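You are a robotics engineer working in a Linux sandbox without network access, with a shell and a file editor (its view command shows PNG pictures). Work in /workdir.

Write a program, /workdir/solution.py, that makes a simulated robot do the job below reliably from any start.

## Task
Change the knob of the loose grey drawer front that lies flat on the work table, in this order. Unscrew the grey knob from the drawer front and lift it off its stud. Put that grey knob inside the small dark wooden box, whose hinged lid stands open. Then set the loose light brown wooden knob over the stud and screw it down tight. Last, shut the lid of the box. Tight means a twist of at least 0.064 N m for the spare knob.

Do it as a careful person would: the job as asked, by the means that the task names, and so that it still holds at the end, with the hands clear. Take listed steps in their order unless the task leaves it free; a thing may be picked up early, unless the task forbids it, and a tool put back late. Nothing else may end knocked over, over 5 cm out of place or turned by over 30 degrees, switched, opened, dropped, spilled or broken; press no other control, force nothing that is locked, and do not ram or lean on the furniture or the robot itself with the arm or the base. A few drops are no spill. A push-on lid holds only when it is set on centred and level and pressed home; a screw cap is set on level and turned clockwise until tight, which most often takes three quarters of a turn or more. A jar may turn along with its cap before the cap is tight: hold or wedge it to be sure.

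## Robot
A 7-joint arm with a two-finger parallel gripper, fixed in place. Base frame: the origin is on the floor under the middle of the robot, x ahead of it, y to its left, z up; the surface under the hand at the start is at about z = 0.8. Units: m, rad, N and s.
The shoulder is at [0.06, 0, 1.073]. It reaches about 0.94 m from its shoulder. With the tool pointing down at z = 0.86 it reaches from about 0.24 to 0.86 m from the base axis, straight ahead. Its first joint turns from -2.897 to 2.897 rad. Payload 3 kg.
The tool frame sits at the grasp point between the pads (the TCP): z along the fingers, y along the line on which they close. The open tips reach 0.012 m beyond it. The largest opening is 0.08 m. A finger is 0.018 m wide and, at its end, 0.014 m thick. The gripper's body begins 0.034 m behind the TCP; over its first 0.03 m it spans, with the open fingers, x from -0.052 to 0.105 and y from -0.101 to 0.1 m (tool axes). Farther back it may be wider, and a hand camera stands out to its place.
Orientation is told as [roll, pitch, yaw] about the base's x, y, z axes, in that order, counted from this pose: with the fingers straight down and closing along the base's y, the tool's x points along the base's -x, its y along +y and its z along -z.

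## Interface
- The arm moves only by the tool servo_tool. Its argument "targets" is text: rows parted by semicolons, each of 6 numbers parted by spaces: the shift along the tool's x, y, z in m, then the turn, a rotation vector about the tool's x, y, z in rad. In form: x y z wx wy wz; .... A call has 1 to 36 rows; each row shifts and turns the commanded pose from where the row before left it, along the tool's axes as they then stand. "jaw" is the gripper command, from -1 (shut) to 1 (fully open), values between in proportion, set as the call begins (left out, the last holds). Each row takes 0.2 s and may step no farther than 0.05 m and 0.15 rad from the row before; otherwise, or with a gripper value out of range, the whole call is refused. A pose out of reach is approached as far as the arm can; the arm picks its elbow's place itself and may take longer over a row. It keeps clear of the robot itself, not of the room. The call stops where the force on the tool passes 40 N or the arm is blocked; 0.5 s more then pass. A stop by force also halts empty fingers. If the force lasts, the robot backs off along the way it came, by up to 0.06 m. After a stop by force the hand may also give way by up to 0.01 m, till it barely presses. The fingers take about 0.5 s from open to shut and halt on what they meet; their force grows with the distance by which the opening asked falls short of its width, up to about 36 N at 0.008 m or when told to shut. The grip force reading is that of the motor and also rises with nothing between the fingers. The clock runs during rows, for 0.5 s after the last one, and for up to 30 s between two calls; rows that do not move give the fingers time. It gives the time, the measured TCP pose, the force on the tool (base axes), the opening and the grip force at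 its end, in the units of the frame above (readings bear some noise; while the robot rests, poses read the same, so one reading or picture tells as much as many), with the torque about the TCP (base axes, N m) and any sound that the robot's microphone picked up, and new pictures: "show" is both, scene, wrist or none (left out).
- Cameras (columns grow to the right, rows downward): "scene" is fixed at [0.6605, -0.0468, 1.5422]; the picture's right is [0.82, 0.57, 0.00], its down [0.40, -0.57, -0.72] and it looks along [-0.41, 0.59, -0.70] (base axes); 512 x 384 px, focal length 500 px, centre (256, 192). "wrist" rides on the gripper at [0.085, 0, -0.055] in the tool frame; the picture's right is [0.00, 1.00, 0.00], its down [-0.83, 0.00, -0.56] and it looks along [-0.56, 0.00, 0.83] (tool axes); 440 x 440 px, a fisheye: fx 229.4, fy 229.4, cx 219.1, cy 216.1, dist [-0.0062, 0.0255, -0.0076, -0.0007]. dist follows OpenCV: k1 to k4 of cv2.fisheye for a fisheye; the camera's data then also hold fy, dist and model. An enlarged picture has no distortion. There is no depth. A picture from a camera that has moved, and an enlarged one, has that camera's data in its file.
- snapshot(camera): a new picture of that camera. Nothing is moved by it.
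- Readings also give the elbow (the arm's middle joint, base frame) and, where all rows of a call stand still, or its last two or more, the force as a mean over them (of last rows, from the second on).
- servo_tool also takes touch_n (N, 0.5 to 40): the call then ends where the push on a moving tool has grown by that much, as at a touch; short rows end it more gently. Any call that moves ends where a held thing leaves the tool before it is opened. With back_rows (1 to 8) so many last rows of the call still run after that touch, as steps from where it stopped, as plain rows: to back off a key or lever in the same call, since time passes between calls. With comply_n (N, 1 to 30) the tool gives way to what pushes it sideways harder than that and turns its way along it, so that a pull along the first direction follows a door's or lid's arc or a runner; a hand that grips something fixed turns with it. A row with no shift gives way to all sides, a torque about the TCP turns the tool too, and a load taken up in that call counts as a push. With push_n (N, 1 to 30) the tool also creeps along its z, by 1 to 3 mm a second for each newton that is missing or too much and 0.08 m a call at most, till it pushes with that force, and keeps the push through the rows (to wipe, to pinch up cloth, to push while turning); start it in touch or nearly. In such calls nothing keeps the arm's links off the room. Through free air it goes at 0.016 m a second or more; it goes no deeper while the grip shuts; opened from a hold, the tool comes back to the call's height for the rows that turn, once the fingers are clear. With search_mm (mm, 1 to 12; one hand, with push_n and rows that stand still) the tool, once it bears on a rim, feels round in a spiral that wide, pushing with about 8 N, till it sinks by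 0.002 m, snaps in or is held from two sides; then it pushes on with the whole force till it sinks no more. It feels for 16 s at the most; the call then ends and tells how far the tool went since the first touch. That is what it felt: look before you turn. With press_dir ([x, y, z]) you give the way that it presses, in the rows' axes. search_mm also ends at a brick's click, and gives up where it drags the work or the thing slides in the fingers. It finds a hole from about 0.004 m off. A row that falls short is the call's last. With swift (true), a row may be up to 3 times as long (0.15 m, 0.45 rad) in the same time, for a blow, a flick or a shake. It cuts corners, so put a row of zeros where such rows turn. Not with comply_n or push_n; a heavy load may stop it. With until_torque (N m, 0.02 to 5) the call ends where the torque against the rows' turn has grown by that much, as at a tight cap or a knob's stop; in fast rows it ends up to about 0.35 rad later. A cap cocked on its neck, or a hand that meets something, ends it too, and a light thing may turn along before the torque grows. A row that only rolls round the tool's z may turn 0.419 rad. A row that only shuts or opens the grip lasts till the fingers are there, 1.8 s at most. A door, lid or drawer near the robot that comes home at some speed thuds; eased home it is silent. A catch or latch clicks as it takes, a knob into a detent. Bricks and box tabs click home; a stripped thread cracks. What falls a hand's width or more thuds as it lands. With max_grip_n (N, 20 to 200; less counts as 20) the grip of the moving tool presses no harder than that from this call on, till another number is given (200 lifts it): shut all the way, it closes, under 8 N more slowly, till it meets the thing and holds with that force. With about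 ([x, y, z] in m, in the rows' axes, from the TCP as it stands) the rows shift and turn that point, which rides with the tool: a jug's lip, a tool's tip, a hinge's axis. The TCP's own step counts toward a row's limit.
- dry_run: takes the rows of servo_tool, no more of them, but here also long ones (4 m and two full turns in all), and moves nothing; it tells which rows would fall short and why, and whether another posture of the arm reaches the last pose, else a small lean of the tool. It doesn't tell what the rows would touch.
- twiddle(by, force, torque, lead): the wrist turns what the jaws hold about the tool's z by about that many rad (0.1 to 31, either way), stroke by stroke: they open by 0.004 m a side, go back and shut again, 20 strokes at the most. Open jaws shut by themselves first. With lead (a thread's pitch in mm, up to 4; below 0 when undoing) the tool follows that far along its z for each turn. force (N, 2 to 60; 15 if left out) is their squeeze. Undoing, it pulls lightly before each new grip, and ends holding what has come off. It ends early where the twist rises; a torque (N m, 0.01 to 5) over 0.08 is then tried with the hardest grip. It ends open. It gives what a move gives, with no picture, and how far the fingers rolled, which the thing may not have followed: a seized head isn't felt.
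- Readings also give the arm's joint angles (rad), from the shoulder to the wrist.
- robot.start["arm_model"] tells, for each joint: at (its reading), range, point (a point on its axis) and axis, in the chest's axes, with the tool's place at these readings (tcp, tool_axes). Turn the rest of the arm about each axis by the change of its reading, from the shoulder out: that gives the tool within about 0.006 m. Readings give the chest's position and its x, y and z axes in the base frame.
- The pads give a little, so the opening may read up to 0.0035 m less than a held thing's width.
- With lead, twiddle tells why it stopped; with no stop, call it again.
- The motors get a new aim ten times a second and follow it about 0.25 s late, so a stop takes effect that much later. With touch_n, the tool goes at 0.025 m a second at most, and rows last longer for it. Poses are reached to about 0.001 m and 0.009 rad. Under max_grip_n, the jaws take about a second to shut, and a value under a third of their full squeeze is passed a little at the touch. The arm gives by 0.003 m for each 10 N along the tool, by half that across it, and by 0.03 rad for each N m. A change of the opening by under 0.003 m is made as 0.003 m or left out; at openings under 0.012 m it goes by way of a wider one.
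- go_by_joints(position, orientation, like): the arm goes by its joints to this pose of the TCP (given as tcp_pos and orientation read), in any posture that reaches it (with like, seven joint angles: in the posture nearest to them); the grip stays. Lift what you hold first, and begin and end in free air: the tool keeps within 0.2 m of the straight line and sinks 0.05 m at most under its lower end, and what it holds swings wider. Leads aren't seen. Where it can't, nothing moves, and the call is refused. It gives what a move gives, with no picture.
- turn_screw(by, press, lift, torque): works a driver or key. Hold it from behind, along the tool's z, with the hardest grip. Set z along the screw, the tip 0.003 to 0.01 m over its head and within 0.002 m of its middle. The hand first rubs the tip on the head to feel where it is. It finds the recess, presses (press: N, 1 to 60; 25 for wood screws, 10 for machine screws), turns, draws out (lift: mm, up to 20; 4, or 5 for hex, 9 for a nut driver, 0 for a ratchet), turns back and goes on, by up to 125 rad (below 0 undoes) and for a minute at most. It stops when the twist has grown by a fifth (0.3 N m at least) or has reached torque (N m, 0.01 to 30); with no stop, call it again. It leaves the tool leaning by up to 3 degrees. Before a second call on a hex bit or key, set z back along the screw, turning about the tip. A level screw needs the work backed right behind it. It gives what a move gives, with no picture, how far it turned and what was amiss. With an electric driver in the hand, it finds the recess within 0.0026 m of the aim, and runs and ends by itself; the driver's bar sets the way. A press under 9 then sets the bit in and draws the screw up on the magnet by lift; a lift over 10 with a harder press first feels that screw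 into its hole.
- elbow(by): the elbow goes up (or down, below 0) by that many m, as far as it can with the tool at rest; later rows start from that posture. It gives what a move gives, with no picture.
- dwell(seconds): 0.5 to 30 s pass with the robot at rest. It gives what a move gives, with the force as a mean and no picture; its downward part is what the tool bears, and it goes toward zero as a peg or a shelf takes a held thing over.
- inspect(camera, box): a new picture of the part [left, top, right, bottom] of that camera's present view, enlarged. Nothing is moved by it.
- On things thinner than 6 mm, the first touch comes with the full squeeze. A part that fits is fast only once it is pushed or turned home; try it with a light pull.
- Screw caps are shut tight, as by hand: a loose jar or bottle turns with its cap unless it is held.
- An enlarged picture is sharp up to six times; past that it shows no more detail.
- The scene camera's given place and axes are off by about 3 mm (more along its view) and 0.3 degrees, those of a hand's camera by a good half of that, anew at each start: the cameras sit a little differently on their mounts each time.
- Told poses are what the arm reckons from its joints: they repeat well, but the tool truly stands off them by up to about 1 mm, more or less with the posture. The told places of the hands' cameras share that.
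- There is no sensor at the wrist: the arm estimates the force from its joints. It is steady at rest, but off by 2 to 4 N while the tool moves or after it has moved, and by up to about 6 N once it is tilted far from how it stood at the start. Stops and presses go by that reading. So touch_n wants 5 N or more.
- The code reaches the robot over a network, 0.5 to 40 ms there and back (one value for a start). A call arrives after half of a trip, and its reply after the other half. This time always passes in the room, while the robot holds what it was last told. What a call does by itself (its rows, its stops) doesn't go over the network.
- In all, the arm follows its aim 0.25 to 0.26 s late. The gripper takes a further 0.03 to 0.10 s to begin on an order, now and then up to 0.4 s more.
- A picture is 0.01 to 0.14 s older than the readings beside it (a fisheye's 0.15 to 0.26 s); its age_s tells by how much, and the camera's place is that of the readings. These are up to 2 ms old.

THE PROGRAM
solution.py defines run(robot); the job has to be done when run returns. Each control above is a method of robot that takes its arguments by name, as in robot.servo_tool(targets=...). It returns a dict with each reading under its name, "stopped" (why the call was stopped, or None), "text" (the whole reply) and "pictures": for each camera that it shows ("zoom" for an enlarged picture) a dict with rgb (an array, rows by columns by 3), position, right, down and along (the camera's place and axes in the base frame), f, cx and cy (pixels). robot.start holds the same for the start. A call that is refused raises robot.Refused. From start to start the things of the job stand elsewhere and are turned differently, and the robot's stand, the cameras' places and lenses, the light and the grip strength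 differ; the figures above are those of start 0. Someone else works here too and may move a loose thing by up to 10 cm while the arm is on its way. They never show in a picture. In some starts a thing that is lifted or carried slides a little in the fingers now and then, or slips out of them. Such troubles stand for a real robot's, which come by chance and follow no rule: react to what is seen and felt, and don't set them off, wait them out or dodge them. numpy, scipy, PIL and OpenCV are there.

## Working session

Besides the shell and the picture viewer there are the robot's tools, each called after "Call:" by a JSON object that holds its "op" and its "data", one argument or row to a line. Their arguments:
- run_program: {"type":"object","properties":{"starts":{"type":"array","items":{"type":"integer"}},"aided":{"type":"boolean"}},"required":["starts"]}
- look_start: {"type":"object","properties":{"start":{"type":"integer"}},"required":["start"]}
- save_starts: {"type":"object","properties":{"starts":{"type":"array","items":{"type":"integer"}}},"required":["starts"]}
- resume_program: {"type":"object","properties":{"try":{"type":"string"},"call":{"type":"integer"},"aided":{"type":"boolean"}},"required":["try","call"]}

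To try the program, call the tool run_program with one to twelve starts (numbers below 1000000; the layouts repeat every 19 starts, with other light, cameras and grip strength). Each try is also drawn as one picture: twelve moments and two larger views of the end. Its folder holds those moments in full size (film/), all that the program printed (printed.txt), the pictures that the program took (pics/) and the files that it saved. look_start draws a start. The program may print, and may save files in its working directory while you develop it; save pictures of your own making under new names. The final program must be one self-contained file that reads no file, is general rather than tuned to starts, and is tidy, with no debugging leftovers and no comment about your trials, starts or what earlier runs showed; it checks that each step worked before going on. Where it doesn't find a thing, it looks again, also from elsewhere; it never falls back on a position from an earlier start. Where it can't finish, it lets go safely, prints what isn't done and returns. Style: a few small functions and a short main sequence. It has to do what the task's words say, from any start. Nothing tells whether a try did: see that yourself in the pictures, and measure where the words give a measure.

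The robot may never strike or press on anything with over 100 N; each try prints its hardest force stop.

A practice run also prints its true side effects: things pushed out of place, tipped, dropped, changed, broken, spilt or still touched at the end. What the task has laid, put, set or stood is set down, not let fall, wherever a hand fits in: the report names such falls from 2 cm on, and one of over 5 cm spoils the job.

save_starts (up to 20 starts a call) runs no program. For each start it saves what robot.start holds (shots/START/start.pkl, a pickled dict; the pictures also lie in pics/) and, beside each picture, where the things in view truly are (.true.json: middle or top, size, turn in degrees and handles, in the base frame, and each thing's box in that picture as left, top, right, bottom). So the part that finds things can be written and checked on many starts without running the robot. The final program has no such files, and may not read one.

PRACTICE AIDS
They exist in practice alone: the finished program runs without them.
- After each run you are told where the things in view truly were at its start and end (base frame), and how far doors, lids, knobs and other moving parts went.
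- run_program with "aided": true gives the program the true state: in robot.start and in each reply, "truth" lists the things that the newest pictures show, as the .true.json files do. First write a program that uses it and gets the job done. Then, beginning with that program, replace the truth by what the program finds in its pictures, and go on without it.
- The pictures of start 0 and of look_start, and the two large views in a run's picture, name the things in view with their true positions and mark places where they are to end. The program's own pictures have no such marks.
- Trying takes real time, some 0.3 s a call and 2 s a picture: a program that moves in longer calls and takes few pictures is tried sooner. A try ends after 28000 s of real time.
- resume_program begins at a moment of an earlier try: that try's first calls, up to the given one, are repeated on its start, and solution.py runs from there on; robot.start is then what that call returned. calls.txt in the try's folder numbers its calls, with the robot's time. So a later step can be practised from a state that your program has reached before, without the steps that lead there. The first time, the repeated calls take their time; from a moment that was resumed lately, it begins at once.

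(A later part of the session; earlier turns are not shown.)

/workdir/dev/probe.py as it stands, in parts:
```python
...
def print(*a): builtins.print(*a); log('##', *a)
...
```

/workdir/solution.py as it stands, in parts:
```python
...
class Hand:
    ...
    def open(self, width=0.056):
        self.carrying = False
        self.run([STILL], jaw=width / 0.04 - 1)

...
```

```bash
cd /workdir && wc -l solution.py && md5sum solution.py old/solution_049.py && python3 -c "import ast;ast.parse(open('solution.py').read());print('ok')" && grep -n "truth\|open(\|pickle\|savefig\|imwrite" solution.py | head
```

```text
1205 solution.py
e4424a25923ab17e33d18db930a0f932  solution.py
22701f576deca2c52fce48a6ba2c75c7  old/solution_049.py
ok
558:    def open(self, width=0.056):
571:            self.open()
729:    hand.open()
759:        hand.open()
770:    hand.open()
775:    hand.open()
797:    hand.open()
972:    hand.open()
1009:    cell.hand.open()
1055:    hand.open(0.05)
```

Call:
{"op": "run_program", "data": {
  "starts": [800,801,802,803,804,805,806,807,808,809]
}}

```text
start 800: the program ran to its end; ended at 1202 s after 569 calls; force stops 0; side effects: none; picture: runs/051_start800/film.png
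truly, at the start (base frame, m): spare drawer front middle [0.216, 0.619, 0.82], turned 135.0 degrees; wooden knob middle [0.216, 0.619, 0.845], turned 135.0 degrees; keepsake box middle [0.444, 0.496, 0.837], turned 172.0 degrees; keepsake box lid middle [0.435, 0.431, 0.925], turned to 100.0 degrees (shut 0.0, open 100.0)
truly, at the end (base frame, m): spare drawer front middle [0.212, 0.615, 0.82], turned 126.0 degrees; wooden knob middle [0.443, 0.514, 0.825], turned -70.0 degrees; keepsake box middle [0.443, 0.497, 0.837], turned 172.0 degrees; keepsake box lid middle [0.443, 0.498, 0.882], turned to -0.0 degrees (shut 0.0, open 100.0); wood chip middle [0.576, 0.4, 0.802], turned 150.0 degrees; sanding block middle [0.658, 0.389, 0.815], turned 140.0 degrees; paint brush middle [0.626, 0.598, 0.808], turned 133.0 degrees; spare knob middle [0.212, 0.615, 0.845], turned 165.0 degrees; pine offcut middle [0.626, 0.202, 0.809], turned 135.0 degrees; surface cleaner bottle trigger middle [0.554, 0.808, 1.025], turned to -0.0 degrees (shut 0.0, open 20.0); sander switch middle [0.765, 0.273, 0.879], slid to 0.0 (shut 0.0, open 0.014); rinsing jar middle [0.675, 0.725, 0.867], turned 45.0 degrees; palm sander middle [0.811, 0.309, 0.865], turned -45.0 degrees; paint jar middle [0.771, 0.629, 0.851], turned -45.0 degrees
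truly, parts that move: keepsake box lid turns from 0 (shut) to 100 (open) degrees: 100 at the start, -0 to 100 on the way, -0 at the end; desk fan vanes turns from 0 (shut) to 180 (open) degrees: 0 at the start, 0 to 0 on the way, 0 at the end; linen spray bottle trigger turns from 0 (shut) to 20 (open) degrees: -0 at the start, -0 to -0 on the way, -0 at the end; surface cleaner bottle trigger turns from 0 (shut) to 20 (open) degrees: -0 at the start, -0 to -0 on the way, -0 at the end; desk fan speed dial turns from 0 (shut) to 120 (open) degrees: 0 at the start, 0 to 0 on the way, 0 at the end; sander switch slides from 0 (shut) to 14 (open) mm: 0 at the start, 0 to 0 on the way, 0 at the end

start 801: the program ran to its end; ended at 1029 s after 559 calls; force stops 0; side effects: none; picture: runs/051_start801/film.png
truly, at the start (base frame, m): spare drawer front middle [0.251, 0.654, 0.82], turned 135.0 degrees; wooden knob middle [0.251, 0.654, 0.845], turned 135.0 degrees; keepsake box middle [0.437, 0.417, 0.837], turned -41.0 degrees; keepsake box lid middle [0.48, 0.467, 0.925], turned to 100.0 degrees (shut 0.0, open 100.0)
truly, at the end (base frame, m): spare drawer front middle [0.249, 0.651, 0.82], turned 128.0 degrees; wooden knob middle [0.426, 0.408, 0.825], turned 79.0 degrees; keepsake box middle [0.435, 0.416, 0.837], turned -41.0 degrees; keepsake box lid middle [0.434, 0.416, 0.882], turned to -0.0 degrees (shut 0.0, open 100.0); wood chip middle [0.611, 0.435, 0.802], turned 150.0 degrees; wood chip middle [0.518, 0.303, 0.802], turned 62.0 degrees; sanding block middle [0.693, 0.424, 0.815], turned 140.0 degrees; paint brush middle [0.661, 0.633, 0.808], turned 133.0 degrees; spare knob middle [0.249, 0.651, 0.845], turned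 119.0 degrees; linen spray bottle middle [0.516, 0.799, 0.912], turned 45.0 degrees; pine offcut middle [0.661, 0.237, 0.809], turned 135.0 degrees; surface cleaner bottle trigger middle [0.589, 0.844, 1.025], turned to -0.0 degrees (shut 0.0, open 20.0); sander switch middle [0.8, 0.308, 0.879], slid to 0.0 (shut 0.0, open 0.014); lid middle [0.806, 0.665, 0.899], turned -45.0 degrees; rinsing jar middle [0.711, 0.76, 0.867], turned 45.0 degrees; palm sander middle [0.847, 0.345, 0.865], turned -45.0 degrees
truly, parts that move: keepsake box lid turns from 0 (shut) to 100 (open) degrees: 100 at the start, -0 to 100 on the way, -0 at the end; linen spray bottle trigger turns from 0 (shut) to 20 (open) degrees: -0 at the start, -0 to -0 on the way, -0 at the end; desk fan vanes turns from 0 (shut) to 180 (open) degrees: 0 at the start, 0 to 0 on the way, 0 at the end; surface cleaner bottle trigger turns from 0 (shut) to 20 (open) degrees: -0 at the start, -0 to -0 on the way, -0 at the end; sander switch slides from 0 (shut) to 14 (open) mm: 0 at the start, 0 to 0 on the way, 0 at the end; desk fan speed dial turns from 0 (shut) to 120 (open) degrees: 0 at the start, 0 to 0 on the way, 0 at the end

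start 802: the program ran to its end; ended at 867 s after 592 calls; force stops 0; side effects: none; picture: runs/051_start802/film.png
truly, at the start (base frame, m): spare drawer front middle [0.322, 0.654, 0.82], turned 135.0 degrees; wooden knob middle [0.322, 0.654, 0.845], turned 135.0 degrees; keepsake box middle [0.443, 0.409, 0.837], turned -111.0 degrees; keepsake box lid middle [0.505, 0.386, 0.925], turned to 100.0 degrees (shut 0.0, open 100.0)
truly, at the end (base frame, m): spare drawer front middle [0.326, 0.656, 0.82], turned 136.0 degrees; wooden knob middle [0.553, 0.749, 0.815], turned 55.0 degrees; keepsake box middle [0.443, 0.409, 0.837], turned -111.0 degrees; keepsake box lid middle [0.505, 0.386, 0.925], turned to 100.0 degrees (shut 0.0, open 100.0)
truly, parts that move: keepsake box lid turns from 0 (shut) to 100 (open) degrees: 100 at the start, 100 to 100 on the way, 100 at the end; linen spray bottle trigger turns from 0 (shut) to 20 (open) degrees: -0 at the start, -0 to -0 on the way, -0 at the end; surface cleaner bottle trigger turns from 0 (shut) to 20 (open) degrees: -0 at the start, -0 to -0 on the way, -0 at the end; desk fan vanes turns from 0 (shut) to 180 (open) degrees: 0 at the start, 0 to 0 on the way, 0 at the end; desk fan speed dial turns from 0 (shut) to 120 (open) degrees: 0 at the start, 0 to 0 on the way, 0 at the end; sander switch slides from 0 (shut) to 14 (open) mm: 0 at the start, 0 to 0 on the way, 0 at the end
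unscrew: the knob has slid in the fingers
stow: stopped in row 13: the held thing left the tool; the commanded pose is now the measured one
stow: the grey knob is not to be seen
stow: the grey knob is not to be seen
stow: the grey knob is not to be seen
stow: the grey knob is not to be seen
stow: the grey knob is not to be seen
Not done: stow, calibrate, screw_on, shut_lid

start 803: the program ran to its end; ended at 1487 s after 795 calls; force stops 0; side effects: none; picture: runs/051_start803/film.png
truly, at the start (base frame, m): spare drawer front middle [0.251, 0.654, 0.82], turned 135.0 degrees; wooden knob middle [0.251, 0.654, 0.845], turned 135.0 degrees; keepsake box middle [0.505, 0.494, 0.837], turned 173.0 degrees; keepsake box lid middle [0.497, 0.428, 0.925], turned to 100.0 degrees (shut 0.0, open 100.0)
truly, at the end (base frame, m): spare drawer front middle [0.256, 0.654, 0.82], turned 121.0 degrees; wooden knob middle [0.508, 0.507, 0.825], turned 58.0 degrees; keepsake box middle [0.505, 0.495, 0.837], turned 173.0 degrees; keepsake box lid middle [0.505, 0.496, 0.882], turned to -0.0 degrees (shut 0.0, open 100.0); wood chip middle [0.611, 0.435, 0.802], turned 150.0 degrees; sanding block middle [0.693, 0.424, 0.815], turned 140.0 degrees; pine offcut middle [0.661, 0.237, 0.809], turned 135.0 degrees; linen spray bottle trigger middle [0.495, 0.777, 0.98], turned to -0.0 degrees (shut 0.0, open 20.0); paint brush middle [0.661, 0.633, 0.808], turned 133.0 degrees; sander switch middle [0.8, 0.308, 0.879], slid to 0.0 (shut 0.0, open 0.014); spare knob middle [0.256, 0.654, 0.845], turned 111.0 degrees; palm sander middle [0.847, 0.345, 0.865], turned -45.0 degrees; linen spray bottle middle [0.516, 0.799, 0.912], turned 45.0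 degrees; surface cleaner bottle trigger middle [0.589, 0.844, 1.025], turned to -0.0 degrees (shut 0.0, open 20.0); paint jar middle [0.806, 0.665, 0.851], turned -45.0 degrees; rinsing jar middle [0.711, 0.76, 0.867], turned 45.0 degrees
truly, parts that move: keepsake box lid turns from 0 (shut) to 100 (open) degrees: 100 at the start, -0 to 100 on the way, -0 at the end; linen spray bottle trigger turns from 0 (shut) to 20 (open) degrees: -0 at the start, -0 to -0 on the way, -0 at the end; desk fan vanes turns from 0 (shut) to 180 (open) degrees: 0 at the start, 0 to 0 on the way, 0 at the end; surface cleaner bottle trigger turns from 0 (shut) to 20 (open) degrees: -0 at the start, -0 to -0 on the way, -0 at the end; sander switch slides from 0 (shut) to 14 (open) mm: 0 at the start, 0 to 0 on the way, 0 at the end; desk fan speed dial turns from 0 (shut) to 120 (open) degrees: 0 at the start, 0 to 0 on the way, 0 at the end
stow: stopped in row 11: the held thing left the tool; the commanded pose is now the measured one

start 804: the program ran to its end; ended at 1153 s after 607 calls; force stops 0; side effects: none; picture: runs/051_start804/film.png
truly, at the start (base frame, m): spare drawer front middle [0.251, 0.654, 0.82], turned 135.0 degrees; wooden knob middle [0.251, 0.654, 0.845], turned 135.0 degrees; keepsake box middle [0.528, 0.564, 0.837], turned 101.0 degrees; keepsake box lid middle [0.463, 0.552, 0.925], turned to 100.0 degrees (shut 0.0, open 100.0); pine offcut middle [0.661, 0.237, 0.809], turned 135.0 degrees
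truly, at the end (base frame, m): spare drawer front middle [0.252, 0.658, 0.82], turned 128.0 degrees; wooden knob middle [0.546, 0.568, 0.825], turned -142.0 degrees; keepsake box middle [0.529, 0.566, 0.837], turned 101.0 degrees; keepsake box lid middle [0.53, 0.567, 0.882], turned to -0.0 degrees (shut 0.0, open 100.0); linen spray bottle trigger middle [0.495, 0.777, 0.98], turned to -0.0 degrees (shut 0.0, open 20.0); linen spray bottle middle [0.516, 0.799, 0.912], turned 45.0 degrees; spare knob middle [0.252, 0.658, 0.845], turned 45.0 degrees; wood chip middle [0.611, 0.435, 0.802], turned 150.0 degrees; surface cleaner bottle trigger middle [0.589, 0.844, 1.025], turned to -0.0 degrees (shut 0.0, open 20.0); paint brush middle [0.661, 0.633, 0.808], turned 133.0 degrees; sanding block middle [0.693, 0.424, 0.815], turned 140.0 degrees; wood chip middle [0.518, 0.303, 0.802], turned 62.0 degrees; rinsing jar middle [0.711, 0.76, 0.867], turned 45.0 degrees; surface cleaner bottle middle [0.615, 0.87, 0.935], turned 45.0 degrees; lid middle [0.806, 0.665, 0.899], turned -45.0 degrees; cleaning sponge middle [0.29, 0.841, 0.816]
truly, parts that move: keepsake box lid turns from 0 (shut) to 100 (open) degrees: 100 at the start, -0 to 100 on the way, -0 at the end; sander switch slides from 0 (shut) to 14 (open) mm: 0 at the start, 0 to 0 on the way, 0 at the end; linen spray bottle trigger turns from 0 (shut) to 20 (open) degrees: -0 at the start, -0 to -0 on the way, -0 at the end; surface cleaner bottle trigger turns from 0 (shut) to 20 (open) degrees: -0 at the start, -0 to -0 on the way, -0 at the end; desk fan vanes turns from 0 (shut) to 180 (open) degrees: 0 at the start, 0 to 0 on the way, 0 at the end; desk fan speed dial turns from 0 (shut) to 120 (open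) degrees: 0 at the start, 0 to 0 on the way, 0 at the end
screw_on: the wooden knob has to be stood up first

start 805: the program ran to its end; ended at 1220 s after 759 calls; force stops 0; side effects: none; picture: runs/051_start805/film.png
truly, at the start (base frame, m): spare drawer front middle [0.59, 0.285, 0.82], turned 90.0 degrees; wooden knob middle [0.59, 0.285, 0.845], turned 90.0 degrees; keepsake box middle [0.558, -0.059, 0.837], turned -100.0 degrees; keepsake box lid middle [0.623, -0.07, 0.925], turned to 100.0 degrees (shut 0.0, open 100.0); linen spray bottle trigger middle [0.849, 0.2, 0.98], turned to -0.0 degrees (shut 0.0, open 20.0); sanding block middle [0.74, -0.19, 0.815], turned 95.0 degrees; spare knob middle [0.75, 0.18, 0.817], turned 0.0 degrees; pine offcut middle [0.585, -0.3, 0.809], turned 90.0 degrees
truly, at the end (base frame, m): spare drawer front middle [0.582, 0.286, 0.82], turned 81.0 degrees; wooden knob middle [0.541, -0.057, 0.825], turned 21.0 degrees; keepsake box middle [0.556, -0.057, 0.837], turned -100.0 degrees; keepsake box lid middle [0.556, -0.057, 0.882], turned to -0.0 degrees (shut 0.0, open 100.0); wood chip middle [0.69, -0.125, 0.802], turned 105.0 degrees; wood chip middle [0.53, -0.152, 0.802], turned 17.0 degrees; sanding block middle [0.74, -0.19, 0.815], turned 95.0 degrees; pine offcut middle [0.585, -0.3, 0.809], turned 90.0 degrees; sander switch middle [0.734, -0.348, 0.879], slid to 0.0 (shut 0.0, open 0.014); paint brush middle [0.865, -0.02, 0.808], turned 88.0 degrees; linen spray bottle trigger middle [0.849, 0.2, 0.98], turned to -0.0 degrees (shut 0.0, open 20.0); palm sander middle [0.793, -0.355, 0.865], turned -90.0 degrees; lid middle [0.99, -0.1, 0.899], turned -90.0 degrees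; wood chip middle [0.675, -0.385, 0.802], turned 43.0 degrees; linen spray bottle middle [0.88, 0.2, 0.912], turned 0.0 degrees; spare knob middle [0.582, 0.286, 0.845], turned 102.0 degrees
truly, parts that move: keepsake box lid turns from 0 (shut) to 100 (open) degrees: 100 at the start, -0 to 100 on the way, -0 at the end; linen spray bottle trigger turns from 0 (shut) to 20 (open) degrees: -0 at the start, -0 to -0 on the way, -0 at the end; desk fan vanes turns from 0 (shut) to 180 (open) degrees: 0 at the start, 0 to 0 on the way, 0 at the end; surface cleaner bottle trigger turns from 0 (shut) to 20 (open) degrees: -0 at the start, -0 to -0 on the way, -0 at the end; sander switch slides from 0 (shut) to 14 (open) mm: 0 at the start, 0 to 0 on the way, 0 at the end; desk fan speed dial turns from 0 (shut) to 120 (open) degrees: 0 at the start, 0 to 0 on the way, 0 at the end

start 806: the program ran to its end; ended at 976 s after 476 calls; force stops 0; side effects: none; picture: runs/051_start806/film.png
truly, at the start (base frame, m): spare drawer front middle [0.251, 0.654, 0.82], turned 135.0 degrees; wooden knob middle [0.251, 0.654, 0.845], turned 135.0 degrees; keepsake box middle [0.395, 0.379, 0.837], turned -155.0 degrees; keepsake box lid middle [0.423, 0.319, 0.925], turned to 100.0 degrees (shut 0.0, open 100.0)
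truly, at the end (base frame, m): spare drawer front middle [0.251, 0.658, 0.82], turned 127.0 degrees; wooden knob middle [0.387, 0.396, 0.825], turned -32.0 degrees; keepsake box middle [0.393, 0.38, 0.837], turned -154.0 degrees; keepsake box lid middle [0.393, 0.381, 0.882], turned to -0.0 degrees (shut 0.0, open 100.0); wood chip middle [0.518, 0.303, 0.802], turned 62.0 degrees; wood chip middle [0.611, 0.435, 0.802], turned 150.0 degrees; pine offcut middle [0.661, 0.237, 0.809], turned 135.0 degrees; sanding block middle [0.693, 0.424, 0.815], turned 140.0 degrees; sander switch middle [0.8, 0.308, 0.879], slid to 0.0 (shut 0.0, open 0.014); spare knob middle [0.251, 0.658, 0.845], turned 132.0 degrees
truly, parts that move: keepsake box lid turns from 0 (shut) to 100 (open) degrees: 100 at the start, -0 to 100 on the way, -0 at the end; linen spray bottle trigger turns from 0 (shut) to 20 (open) degrees: -0 at the start, -0 to -0 on the way, -0 at the end; desk fan vanes turns from 0 (shut) to 180 (open) degrees: 0 at the start, 0 to 0 on the way, 0 at the end; surface cleaner bottle trigger turns from 0 (shut) to 20 (open) degrees: -0 at the start, -0 to -0 on the way, -0 at the end; sander switch slides from 0 (shut) to 14 (open) mm: 0 at the start, 0 to 0 on the way, 0 at the end; desk fan speed dial turns from 0 (shut) to 120 (open) degrees: 0 at the start, 0 to 0 on the way, 0 at the end

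start 807: the program ran to its end; ended at 1012 s after 592 calls; force stops 0; side effects: none; picture: runs/051_start807/film.png
truly, at the start (base frame, m): spare drawer front middle [0.322, 0.654, 0.82], turned 135.0 degrees; wooden knob middle [0.322, 0.654, 0.845], turned 135.0 degrees; keepsake box middle [0.468, 0.434, 0.837], turned -75.0 degrees; keepsake box lid middle [0.532, 0.451, 0.925], turned to 100.0 degrees (shut 0.0, open 100.0)
truly, at the end (base frame, m): spare drawer front middle [0.325, 0.655, 0.82], turned 128.0 degrees; wooden knob middle [0.454, 0.429, 0.825], turned 86.0 degrees; keepsake box middle [0.466, 0.434, 0.837], turned -76.0 degrees; keepsake box lid middle [0.465, 0.434, 0.882], turned to -0.0 degrees (shut 0.0, open 100.0); wood chip middle [0.682, 0.435, 0.802], turned 150.0 degrees; wood chip middle [0.589, 0.303, 0.802], turned 62.0 degrees; sanding block middle [0.764, 0.424, 0.815], turned 140.0 degrees; linen spray bottle trigger middle [0.565, 0.777, 0.98], turned to -0.0 degrees (shut 0.0, open 20.0); spare knob middle [0.325, 0.655, 0.845], turned 103.0 degrees; paint brush middle [0.732, 0.633, 0.808], turned 133.0 degrees; pine offcut middle [0.732, 0.237, 0.809], turned 135.0 degrees; linen spray bottle middle [0.587, 0.799, 0.912], turned 45.0 degrees; surface cleaner bottle trigger middle [0.66, 0.844, 1.025], turned to -0.0 degrees (shut 0.0, open 20.0); lid middle [0.877, 0.665, 0.899], turned -45.0 degrees; palm sander middle [0.917, 0.345, 0.865], turned -45.0 degrees; rinsing jar middle [0.781, 0.76, 0.867], turned 45.0 degrees
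truly, parts that move: keepsake box lid turns from 0 (shut) to 100 (open) degrees: 100 at the start, -0 to 100 on the way, -0 at the end; linen spray bottle trigger turns from 0 (shut) to 20 (open) degrees: -0 at the start, -0 to -0 on the way, -0 at the end; surface cleaner bottle trigger turns from 0 (shut) to 20 (open) degrees: -0 at the start, -0 to -0 on the way, -0 at the end; desk fan vanes turns from 0 (shut) to 180 (open) degrees: 0 at the start, 0 to 0 on the way, 0 at the end; desk fan speed dial turns from 0 (shut) to 120 (open) degrees: 0 at the start, 0 to 0 on the way, 0 at the end; sander switch slides from 0 (shut) to 14 (open) mm: 0 at the start, 0 to 0 on the way, 0 at the end
stow: stopped in row 33: the held thing left the tool; the commanded pose is now the measured one

start 808: the program ran to its end; ended at 1046 s after 556 calls; force stops 0; side effects: none; picture: runs/051_start808/film.png
truly, at the start (base frame, m): spare drawer front middle [0.287, 0.619, 0.82], turned 135.0 degrees; wooden knob middle [0.287, 0.619, 0.845], turned 135.0 degrees; keepsake box middle [0.389, 0.375, 0.837], turned 122.0 degrees; keepsake box lid middle [0.333, 0.339, 0.925], turned to 100.0 degrees (shut 0.0, open 100.0)
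truly, at the end (base frame, m): spare drawer front middle [0.284, 0.624, 0.82], turned 131.0 degrees; wooden knob middle [0.402, 0.384, 0.825], turned -122.0 degrees; keepsake box middle [0.39, 0.376, 0.837], turned 122.0 degrees; keepsake box lid middle [0.391, 0.376, 0.882], turned to -0.0 degrees (shut 0.0, open 100.0); wood chip middle [0.553, 0.268, 0.802], turned 62.0 degrees; spare knob middle [0.284, 0.624, 0.845], turned 94.0 degrees
truly, parts that move: keepsake box lid turns from 0 (shut) to 100 (open) degrees: 100 at the start, -0 to 100 on the way, -0 at the end; linen spray bottle trigger turns from 0 (shut) to 20 (open) degrees: -0 at the start, -0 to -0 on the way, -0 at the end; surface cleaner bottle trigger turns from 0 (shut) to 20 (open) degrees: -0 at the start, -0 to -0 on the way, -0 at the end; desk fan vanes turns from 0 (shut) to 180 (open) degrees: 0 at the start, 0 to 0 on the way, 0 at the end; desk fan speed dial turns from 0 (shut) to 120 (open) degrees: 0 at the start, 0 to 0 on the way, 0 at the end
unscrew: the knob has slid in the fingers

start 809: the program ran to its end; ended at 1398 s after 643 calls; force stops 0; side effects: wooden knob was let fall 2 cm into its place; picture: runs/051_start809/film.png
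truly, at the start (base frame, m): spare drawer front middle [0.286, 0.548, 0.82], turned 135.0 degrees; wooden knob middle [0.286, 0.548, 0.845], turned 135.0 degrees; keepsake box middle [0.54, 0.412, 0.837], turned -152.0 degrees; keepsake box lid middle [0.571, 0.354, 0.925], turned to 100.0 degrees (shut 0.0, open 100.0)
truly, at the end (base frame, m): spare drawer front middle [0.284, 0.554, 0.82], turned 132.0 degrees; wooden knob middle [0.538, 0.417, 0.825], turned -22.0 degrees; keepsake box middle [0.539, 0.413, 0.837], turned -151.0 degrees; keepsake box lid middle [0.538, 0.413, 0.882], turned to -0.0 degrees (shut 0.0, open 100.0); wood chip middle [0.647, 0.329, 0.802], turned 150.0 degrees; sanding block middle [0.728, 0.318, 0.815], turned 140.0 degrees; paint brush middle [0.697, 0.527, 0.808], turned 133.0 degrees; linen spray bottle trigger middle [0.53, 0.671, 0.98], turned to -0.0 degrees (shut 0.0, open 20.0); pine offcut middle [0.697, 0.131, 0.809], turned 135.0 degrees; lid middle [0.842, 0.558, 0.899], turned -45.0 degrees; palm sander middle [0.882, 0.238, 0.865], turned -45.0 degrees; linen spray bottle middle [0.552, 0.693, 0.912], turned 45.0 degrees; paint jar middle [0.842, 0.558, 0.851], turned -45.0 degrees; rinsing jar middle [0.746, 0.654, 0.867], turned 45.0 degrees; stirring stick middle [0.909, 0.399, 0.802], turned 138.0 degrees
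truly, parts that move: keepsake box lid turns from 0 (shut) to 100 (open) degrees: 100 at the start, -0 to 100 on the way, -0 at the end; linen spray bottle trigger turns from 0 (shut) to 20 (open) degrees: -0 at the start, -0 to -0 on the way, -0 at the end; desk fan vanes turns from 0 (shut) to 180 (open) degrees: 0 at the start, 0 to 0 on the way, 0 at the end; sander switch slides from 0 (shut) to 14 (open) mm: 0 at the start, 0 to 0 on the way, 0 at the end; surface cleaner bottle trigger turns from 0 (shut) to 20 (open) degrees: -0 at the start, -0 to -0 on the way, -0 at the end; desk fan speed dial turns from 0 (shut) to 120 (open) degrees: 0 at the start, 0 to 0 on the way, 0 at the end
stow: stopped in row 24: the held thing left the tool; the commanded pose is now the measured one
stow: the hand met something
stow: the hand met something
stow: the hand met something
stow: the hand met something
stow: the hand met something
stow: the hand met something
stow: the hand met something
stow: the hand met something
stow: the hand met something
stow: the hand met something
stow: the hand met something
stow: the hand met something
```

```bash
cd /workdir && ls runs/051_start802 && cat runs/051_start802/printed.txt && cat runs/051_start809/printed.txt
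```

```text
calls.txt
film
film.png
pics
printed.txt
solution.py
unscrew: the knob has slid in the fingers
stow: stopped in row 13: the held thing left the tool; the commanded pose is now the measured one
stow: the grey knob is not to be seen
stow: the grey knob is not to be seen
stow: the grey knob is not to be seen
stow: the grey knob is not to be seen
stow: the grey knob is not to be seen
Not done: stow, calibrate, screw_on, shut_lid
stow: stopped in row 24: the held thing left the tool; the commanded pose is now the measured one
stow: the hand met something
stow: the hand met something
stow: the hand met something
stow: the hand met something
stow: the hand met something
stow: the hand met something
stow: the hand met something
stow: the hand met something
stow: the hand met something
stow: the hand met something
stow: the hand met something
stow: the hand met something
```

View /workdir/runs/051_start802/film.png

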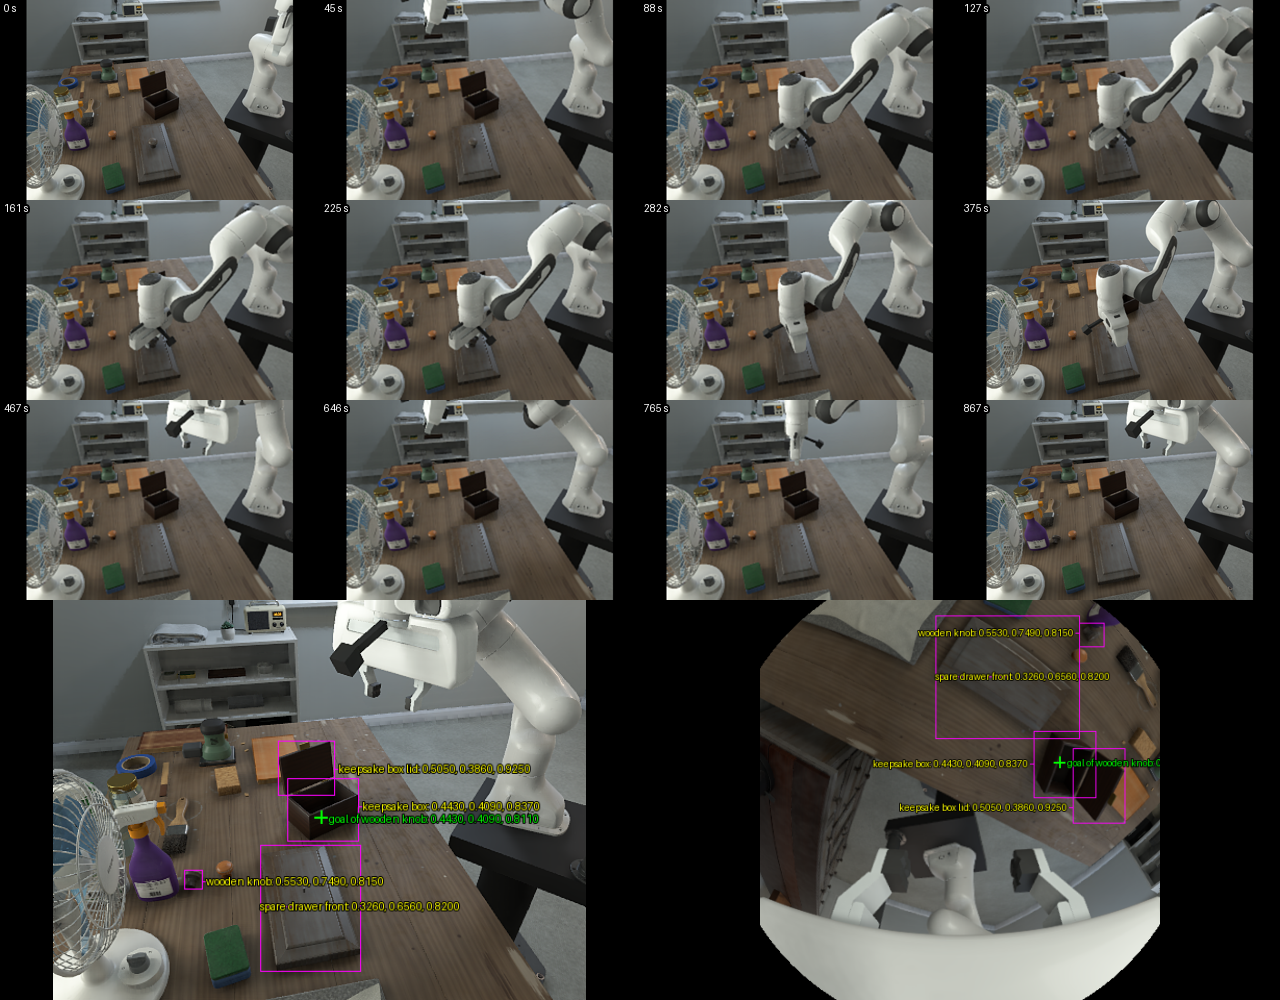

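View /workdir/runs/051_start809/film.png

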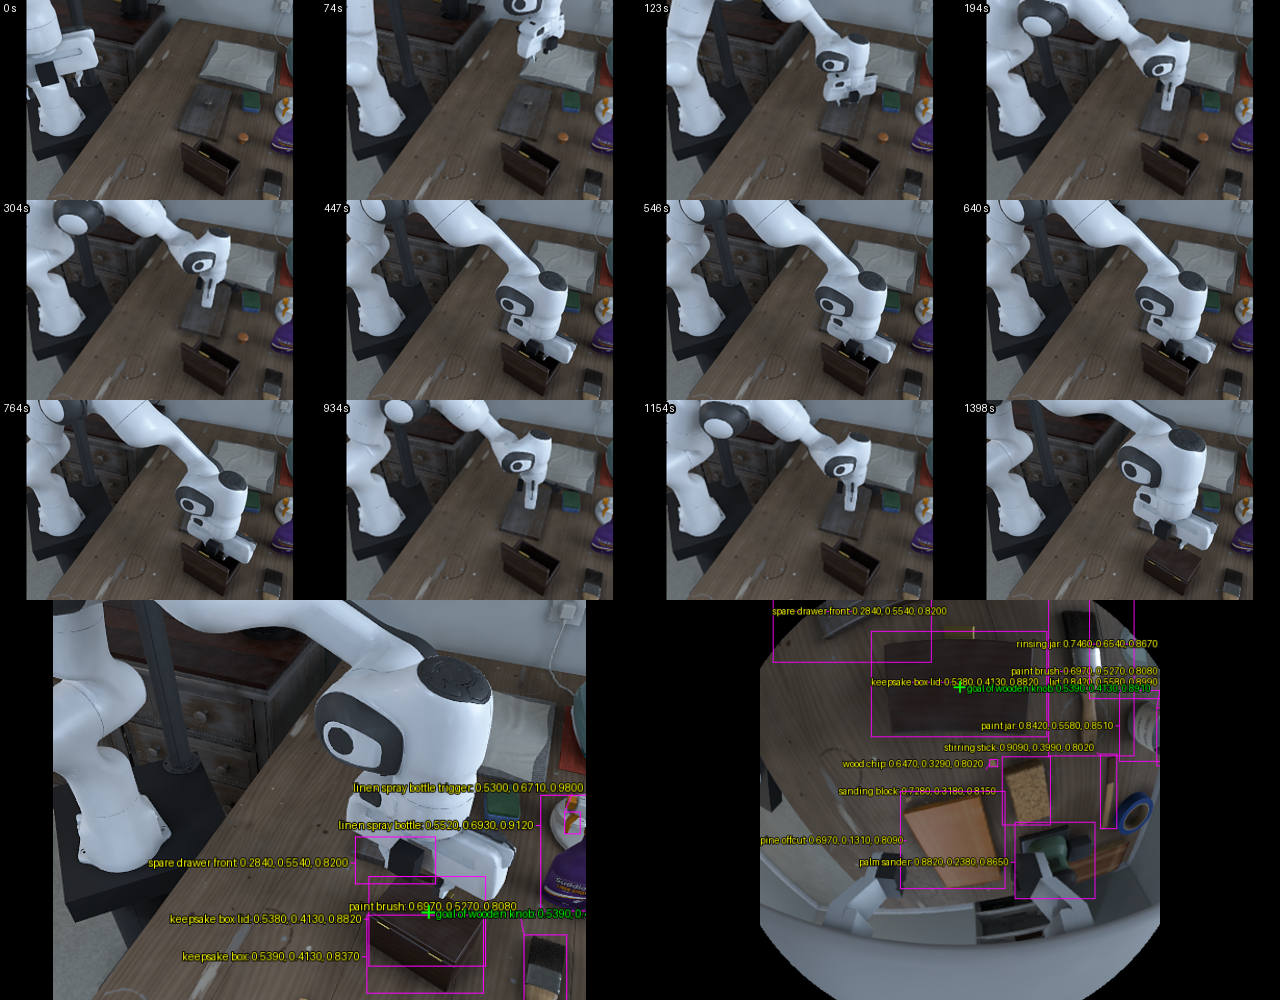

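```bash
cd /workdir && cp solution.py old/solution_051.py && rm -rf /tmp/src_051 && cp -r src /tmp/src_051 && ls src dev && sed -n 1,330p solution.py
```

```text
dev:
base.py
build.sh
col.py
e1.py
e2.py
e3.py
e4.py
e5.py
e6.py
e7.py
e8.py
exp.py
hand.py
hm.py
lg.sh
lidtest.py
lifttest.py
marg.py
meas.py
mont.py
mp.py
ms.py
o1.py
o10.py
o11.py
o12.py
o13.py
o14.py
o15.py
o16.py
o17.py
o18.py
o19.py
o2.py
o20.py
o21.py
o22.py
o23.py
o24.py
o25.py
o26.py
o27.py
o28.py
o29.py
o3.py
o30.py
o31.py
o32.py
o33.py
o34.py
o4.py
o5.py
o6.py
o7.py
o8.py
o9.py
off.py
probe.py
prof.py
q1.py
quick.py
reach.py
resume.py
s1.py
see0.py
short.py
state.py
sub.py
t1.py
t2.py
torture.py

src:
a_head.py
b_see.py
c_plan.py
d_hand.py
e_steps.py
old_c_plan.txt
"""Swap the knob of a loose drawer front, stow the old knob in a box and shut the box."""
from contextlib import suppress
from itertools import chain, product, takewhile
from typing import NamedTuple

import cv2
import numpy as np
from numpy.linalg import norm
from scipy import ndimage
from scipy.spatial.transform import Rotation

UP = np.array([0.0, 0.0, 1.0])
STILL = np.zeros(6)
SHOULDER = np.array([0.06, 0.0, 1.073])
TABLE = 0.8
LEDGE = TABLE + 0.0195      # round the drawer front's raised panel
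PANEL = TABLE + 0.0275
STUD_TIP = TABLE + 0.0395
RIM = 0.075                 # height of the box without its lid
LID_OPEN = np.radians(100)
STEM = 0.026                # from a knob's foot to the middle of its head
LEAD = 0.0007 / (2 * np.pi)  # of the thread, per radian
THREAD = 0.011              # the length of it that a knob takes up
TIGHT = 0.064
PRESS = 0.003               # how far the hand bears down on a knob, to keep the front still
LIFT = 0.012                # how far it raises one, to see whether the front hangs on it
ATTEMPTS = 20               # at each step of the job
SEARCHES = 5                # of the whole table, for a knob that is not found


class Mishap(Exception):
    """Something went wrong that another attempt may put right."""


# Geometry

class Pose(NamedTuple):
    place: np.ndarray
    axes: np.ndarray = np.eye(3)

    def apply(self, points):
        return self.place + np.asarray(points) @ self.axes.T

    def local(self, points):
        return (points - self.place) @ self.axes

    def then(self, other):
        return Pose(self.apply(other.place), self.axes @ other.axes)

    def inverse(self):
        return Pose(-self.place @ self.axes, self.axes.T)

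    def nudged(self, step):
        """Shifted by step[:3] and turned by step[3:], both in base axes."""
        return Pose(self.place + step[:3], rotation(step[3:]) @ self.axes)


def rotation(vector):
    return Rotation.from_rotvec(vector).as_matrix()


def unit(vector):
    return vector / norm(vector)


def heading(angle):
    return np.array([np.cos(angle), np.sin(angle), 0.0])


def direction(vector):
    return np.arctan2(vector[1], vector[0])


def tilt_of(axis, other=UP):
    return np.arccos(np.clip(axis @ other, -1, 1))


def at_height(place, height):
    return np.r_[place[:2], height]


def wrap(angle, about=0.0):
    return (angle - about + np.pi) % (2 * np.pi) - np.pi + about


def turned(yaw, tip=0.0):
    """Axes whose z is tipped from the vertical towards the heading yaw."""
    return rotation(yaw * UP) @ rotation([0, tip, 0])


def lattice(*ticks):
    return np.stack(np.meshgrid(*ticks, indexing='ij'), -1).reshape(-1, len(ticks))


def lathe(*profile):
    """Points on a turned part, from (radius, height) pairs in mm."""
    return np.array([r * heading(a) + h * UP for r, h in profile
                     for a in np.arange(36) * np.pi / 18]) / 1000


# The things. A shape is a list of convex parts. A knob's origin is the middle of its head,
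# and the box's x points from its hinge to its front.

class Thing(NamedTuple):
    name: str
    shape: list
    colour: tuple   # weights of lightness, warmth and tint that set it off from its ground
    least: float    # the agreement from which it counts as seen
    stances: list   # the ways it may rest


def on_lid(points, angle):
    """Box coordinates of points given from the hinge of a lid that is open by angle."""
    return Pose(np.array([-0.051, 0, RIM]), turned(0, -angle)).apply(points)


def all_round(step, stop=360, height=0.0, tip=0.0):
    return [Pose(height * UP, turned(yaw, tip)) for yaw in np.radians(np.arange(0, stop, step))]


KNOB = [part - STEM * UP for part in (
    lathe((11.5, 0), (8.1, 9.5)), lathe((8.1, 9.5), (9, 14.5)),
    lathe((9, 14.5), (17.5, 21.2), (18.2, 26.4), (18, 28.9), (15.2, 32.2), (13.7, 33.3), (5, 35)))]
STANDING = [Pose(STEM * UP)]
TOPPLED = [all_round(20, height=0.018, tip=1.18), all_round(30, height=0.014, tip=2.43),
           all_round(45, height=0.012, tip=2.7), [Pose(0.009 * UP, turned(0, np.pi))]]
RESTING = sum(TOPPLED, STANDING)
FRONT = Thing('drawer front', [lattice((-0.142, 0.142), (-0.075, 0.075), (0, 0.018))],
              (0, -5, 0), 0.63, all_round(6, 180))
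BOX = Thing('box', [lattice((-0.049, 0.049), (-0.074, 0.074), (0, RIM - 0.003)),
                    on_lid(lattice((0, 0.1), (-0.074, 0.074), (0.001, 0.012)), LID_OPEN),
                    on_lid(lattice((0.1, 0.115), (-0.015, 0.015), (0.005, 0.008)), LID_OPEN)],
            (-1.4, 0, 0), 0.58, all_round(10))
OLD = Thing('grey knob', KNOB, (0, -4, 0), 0.36, RESTING)
OLD_ON_FRONT = OLD._replace(colour=(0, 0, 0), least=0.2)
OLD_IN_BOX = OLD._replace(colour=(2, 0, 0), least=0.48)
SPARE = Thing('wooden knob', KNOB, (0, 2.9, 0), 0.66, RESTING)
HELD = SPARE._replace(shape=[part + STEM * UP for part in KNOB], least=0.52)
TAB = Thing('tab', [lattice((-0.0075, 0.0075), (-0.015, 0.015), (0, 0.003))], (0.8, 2, 0), 0.45, [])
STUD = Thing('stud', [lathe((2, 0))], (5, -6, 0), 0.42, [Pose(np.zeros(3))])
SHADED_STUD = STUD._replace(least=0.33)


# Seeing

def camera_axes(pic):
    return np.array([pic['right'], pic['down'], pic['along']])


def project(pic, points):
    seen = (points - pic['position']) @ camera_axes(pic).T
    if pic.get('model') == 'fisheye':
        aside = norm(seen[..., :2], axis=-1) + 1e-12
        angle = np.arctan2(aside, seen[..., 2])
        scale = angle * np.polyval([*pic['dist'][::-1], 1], angle ** 2) / aside
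    else:
        scale = 1 / np.maximum(seen[..., 2], 1e-6)
    focal = pic['f'], pic.get('fy', pic['f'])
    return seen[..., :2] * scale[..., None] * focal + (pic['cx'], pic['cy'])


def rays(view, pixels):
    flat = (pixels - (view['cx'], view['cy'])) / view['f']
    return flat @ camera_axes(view)[:2] + view['along']


def sample(image, pixels):
    """The image at rows of pixels, NaN outside it."""
    return cv2.remap(image, pixels.astype(np.float32), None, cv2.INTER_LINEAR,
                     borderMode=cv2.BORDER_CONSTANT, borderValue=(np.nan,) * 4)


def blur(image, sigma):
    return cv2.GaussianBlur(image, (0, 0), sigma)


def tones(pic):
    """Lightness, warmth and tint on a log scale; NaN at a fisheye's rim and on the fingers."""
    mix = np.float32([[1 / 3, 1 / 3, 1 / 3], [1, 0, -1], [0.5, -1, 0.5]])
    image = np.log(pic['rgb'].astype(np.float32) + 8) @ mix.T
    if pic.get('model') == 'fisheye':
        down, right = (np.indices(image.shape[:2]).T - (pic['cy'], pic['cx'])).T / pic['f']
        image[(np.hypot(down, right) > 1.04) | (down > 0.24)] = np.nan
    return image


def newcomers(pic, before, spots):
    """The three spots at which a picture differs most from an earlier one from the same place."""
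    warp = cv2.estimateAffine2D(project(before, spots), project(pic, spots))[0]
    earlier = cv2.warpAffine(before['tones'], warp, pic['tones'].shape[1::-1],
                             borderValue=(np.nan,) * 3)
    change = blur(pic['tones'] - earlier, 1)
    change = norm((change - np.nanmedian(change, (0, 1))) * np.float32([0.5, 1.5, 1.5]), axis=2)
    change = blur(cv2.erode(np.nan_to_num(change), np.ones((5, 5))), 2.5)
    amounts = np.nan_to_num(sample(change, project(pic, spots + 0.018 * UP)[None])[0])
    for _ in range(3):
        spot = spots[amounts.argmax()]
        amounts[norm(spots - spot, axis=1) < 0.05] = -1
        yield spot


def fine_detail(pic):
    light = np.float32(pic['rgb'].mean(2) + 8)
    return np.log(blur(light, 1.5) / blur(light, 4)).clip(-0.01, 0.01)


def came_along(before, after, points):
    """Above zero if what was at the points has moved with the camera, below if it has stayed."""
    first, second = sample(fine_detail(before), project(before, points)[None]), fine_detail(after)
    came, stayed = (max(cv2.matchTemplate(first, np.nan_to_num(sample(second, pixels + shift)),
                                          cv2.TM_CCORR_NORMED).item()
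                        for shift in lattice(range(-3, 4), range(-3, 4)))
                    for pixels in (project(before, points[None]), project(after, points[None])))
    return came - stayed


def crop(pic, centre, radius, grain):
    """An undistorted view of all within radius of centre, with pixels no finer than grain."""
    along, distance = unit(centre - pic['position']), norm(centre - pic['position'])
    right = unit(np.cross(pic['down'], along))
    focal = min(distance / grain, 2 * pic['f'])
    half = int(focal * radius / distance)
    view = dict(position=pic['position'], right=right, down=np.cross(along, right), along=along,
                f=focal, cx=half, cy=half)
    pixels = project(pic, pic['position'] + rays(view, np.indices((2 * half + 1,) * 2).T))
    return dict(view, tones=sample(blur(pic['tones'], max(0.5, 0.5 * pic['f'] / focal)), pixels))


def extent(shape):
    """The middle of a shape and the radius that holds it."""
    points = np.vstack(shape)
    middle = (points.min(0) + points.max(0)) / 2
    return middle, norm(points - middle, axis=1).max()


def edge_field(image):
    """Edge directions as doubled angles, scaled by the squared slope."""
    dy, dx = np.nan_to_num(np.gradient(np.atleast_3d(blur(image, 0.7)), axis=(0, 1)))
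    return np.dstack([(dx * dx - dy * dy).sum(2), (2 * dx * dy).sum(2)])


def evidence(view, colour):
    """Per pixel, how well it has the colour and which way an edge runs through it."""
    field = edge_field(view['tones'])
    field /= norm(field, axis=2, keepdims=True) + 0.02 ** 2
    likeness = np.ma.masked_invalid(view['tones'] @ colour)
    likeness = (likeness - np.ma.median(likeness)).filled(0).clip(-0.4, 1)
    return np.dstack([likeness, field]).astype(np.float32)


def template(view, shape, pose):
    """Weights that score evidence as 1 where the shape stands at this pose and as 0 for none."""
    mask = np.zeros(view['tones'].shape[:2], np.uint8)
    for part in shape:
        corners = np.int32(16 * project(view, pose.apply(part)).clip(-1e4, 1e4))
        cv2.fillConvexPoly(mask, cv2.convexHull(corners), 1, shift=4)
    mask = np.float32(mask)
    band, field = cv2.dilate(mask, np.ones((9, 9))) - mask, edge_field(mask)
    return np.dstack([mask / (mask.sum() + 1) - band / (band.sum() + 1),
                      field / (norm(field, axis=2).sum() + 1e-3)]) / 2


def agreement(pic, thing, pose):
    middle, radius = extent(thing.shape)
    view = crop(pic, pose.apply(middle), 1.4 * radius, radius / 30)
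    return float((evidence(view, thing.colour) * template(view, thing.shape, pose)).sum())


def candidates(pic, thing, spot, reach):
    """The best match of each of the thing's stances within reach of a spot, as (score, pose)."""
    middle, radius = extent(thing.shape)
    centre = spot + thing.stances[0].apply(middle * UP)
    if np.isnan(sample(pic['tones'], project(pic, centre[None, None]))).any():
        return []
    view = crop(pic, centre, 1.4 * radius + reach, radius / 30)
    seen, matches = evidence(view, thing.colour), []
    margin = int(view['cx'] * reach / (1.4 * radius + reach))
    for stance in thing.stances:
        pose = Pose(stance.place + spot, stance.axes)
        weights = template(view, thing.shape, pose)[margin:-margin, margin:-margin]
        _, score, _, corner = cv2.minMaxLoc(cv2.matchTemplate(seen, weights, cv2.TM_CCORR))
        start = pose.apply(middle)
        ray = rays(view, project(view, start) + corner - margin)
        end = view['position'] + ray * (start - view['position'])[2] / ray[2]
        matches.append((score, Pose(pose.place + end - start, pose.axes)))
    return matches


def best(matches, count):
    return sorted(matches, key=lambda match: -match[0])[:count]


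def outline(view, shape, pose):
    """Points on the shape that form its outline in a view, and the outline's normals."""
    hulls, points, normals = [], [], []
    for part in map(pose.apply, shape):
        pixels = project(view, part)
        ring = cv2.convexHull(pixels.astype(np.float32), returnPoints=False)[:, 0]
        ring = np.r_[ring, ring[0]]
        sides = np.diff(pixels[ring], axis=0)
        run = np.r_[0, norm(sides, axis=1).cumsum()]
        outward = sides[:, ::-1] * (1, -1) / np.diff(run)[:, None]
        hulls.append((outward, (outward * pixels[ring[1:]]).sum(1)))
        stops = np.arange(1, run[-1], 3)
        points.append(np.stack([np.interp(stops, run, axis) for axis in part[ring].T], 1))
        normals.append(outward[np.searchsorted(run, stops) - 1])
    points, normals = np.vstack(points), np.vstack(normals)
    covering = sum((project(view, points) @ n.T - offsets).max(1) < 0.5 for n, offsets in hulls)
    return points[covering == 1], normals[covering == 1]


def edge_votes(view, shape, pose, steps):
    """A function that rates mixes of the steps by how well they lay the outline on edges."""
    points, normals = outline(view, shape, pose)
    pixels = project(view, points)
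    moved = [project(view, pose.nudged(step / 100).apply(pose.local(points))) for step in steps]
    gain = 100 * ((np.array(moved) - pixels) * normals).sum(2)
    reach = int(np.abs(gain).sum(0).max()) + 4
    across = np.arange(-reach, reach + 0.1, 0.5)
    lines = sample(view['tones'], pixels[:, None] + across[:, None] * normals[:, None])
    slopes = np.nan_to_num(lines[:, 4:] - lines[:, :-4]) * np.float32([1, 2, 2])
    strength = norm(cv2.blur(slopes, (1, 3)), axis=2)
    strength /= cv2.dilate(strength, np.ones((1, 17))) + 0.08

    def rate(mixes):
        index = np.rint(2 * (mixes @ gain + reach) - 2).astype(int)
        return strength[np.arange(len(points)), index].mean(1)
    return rate
```

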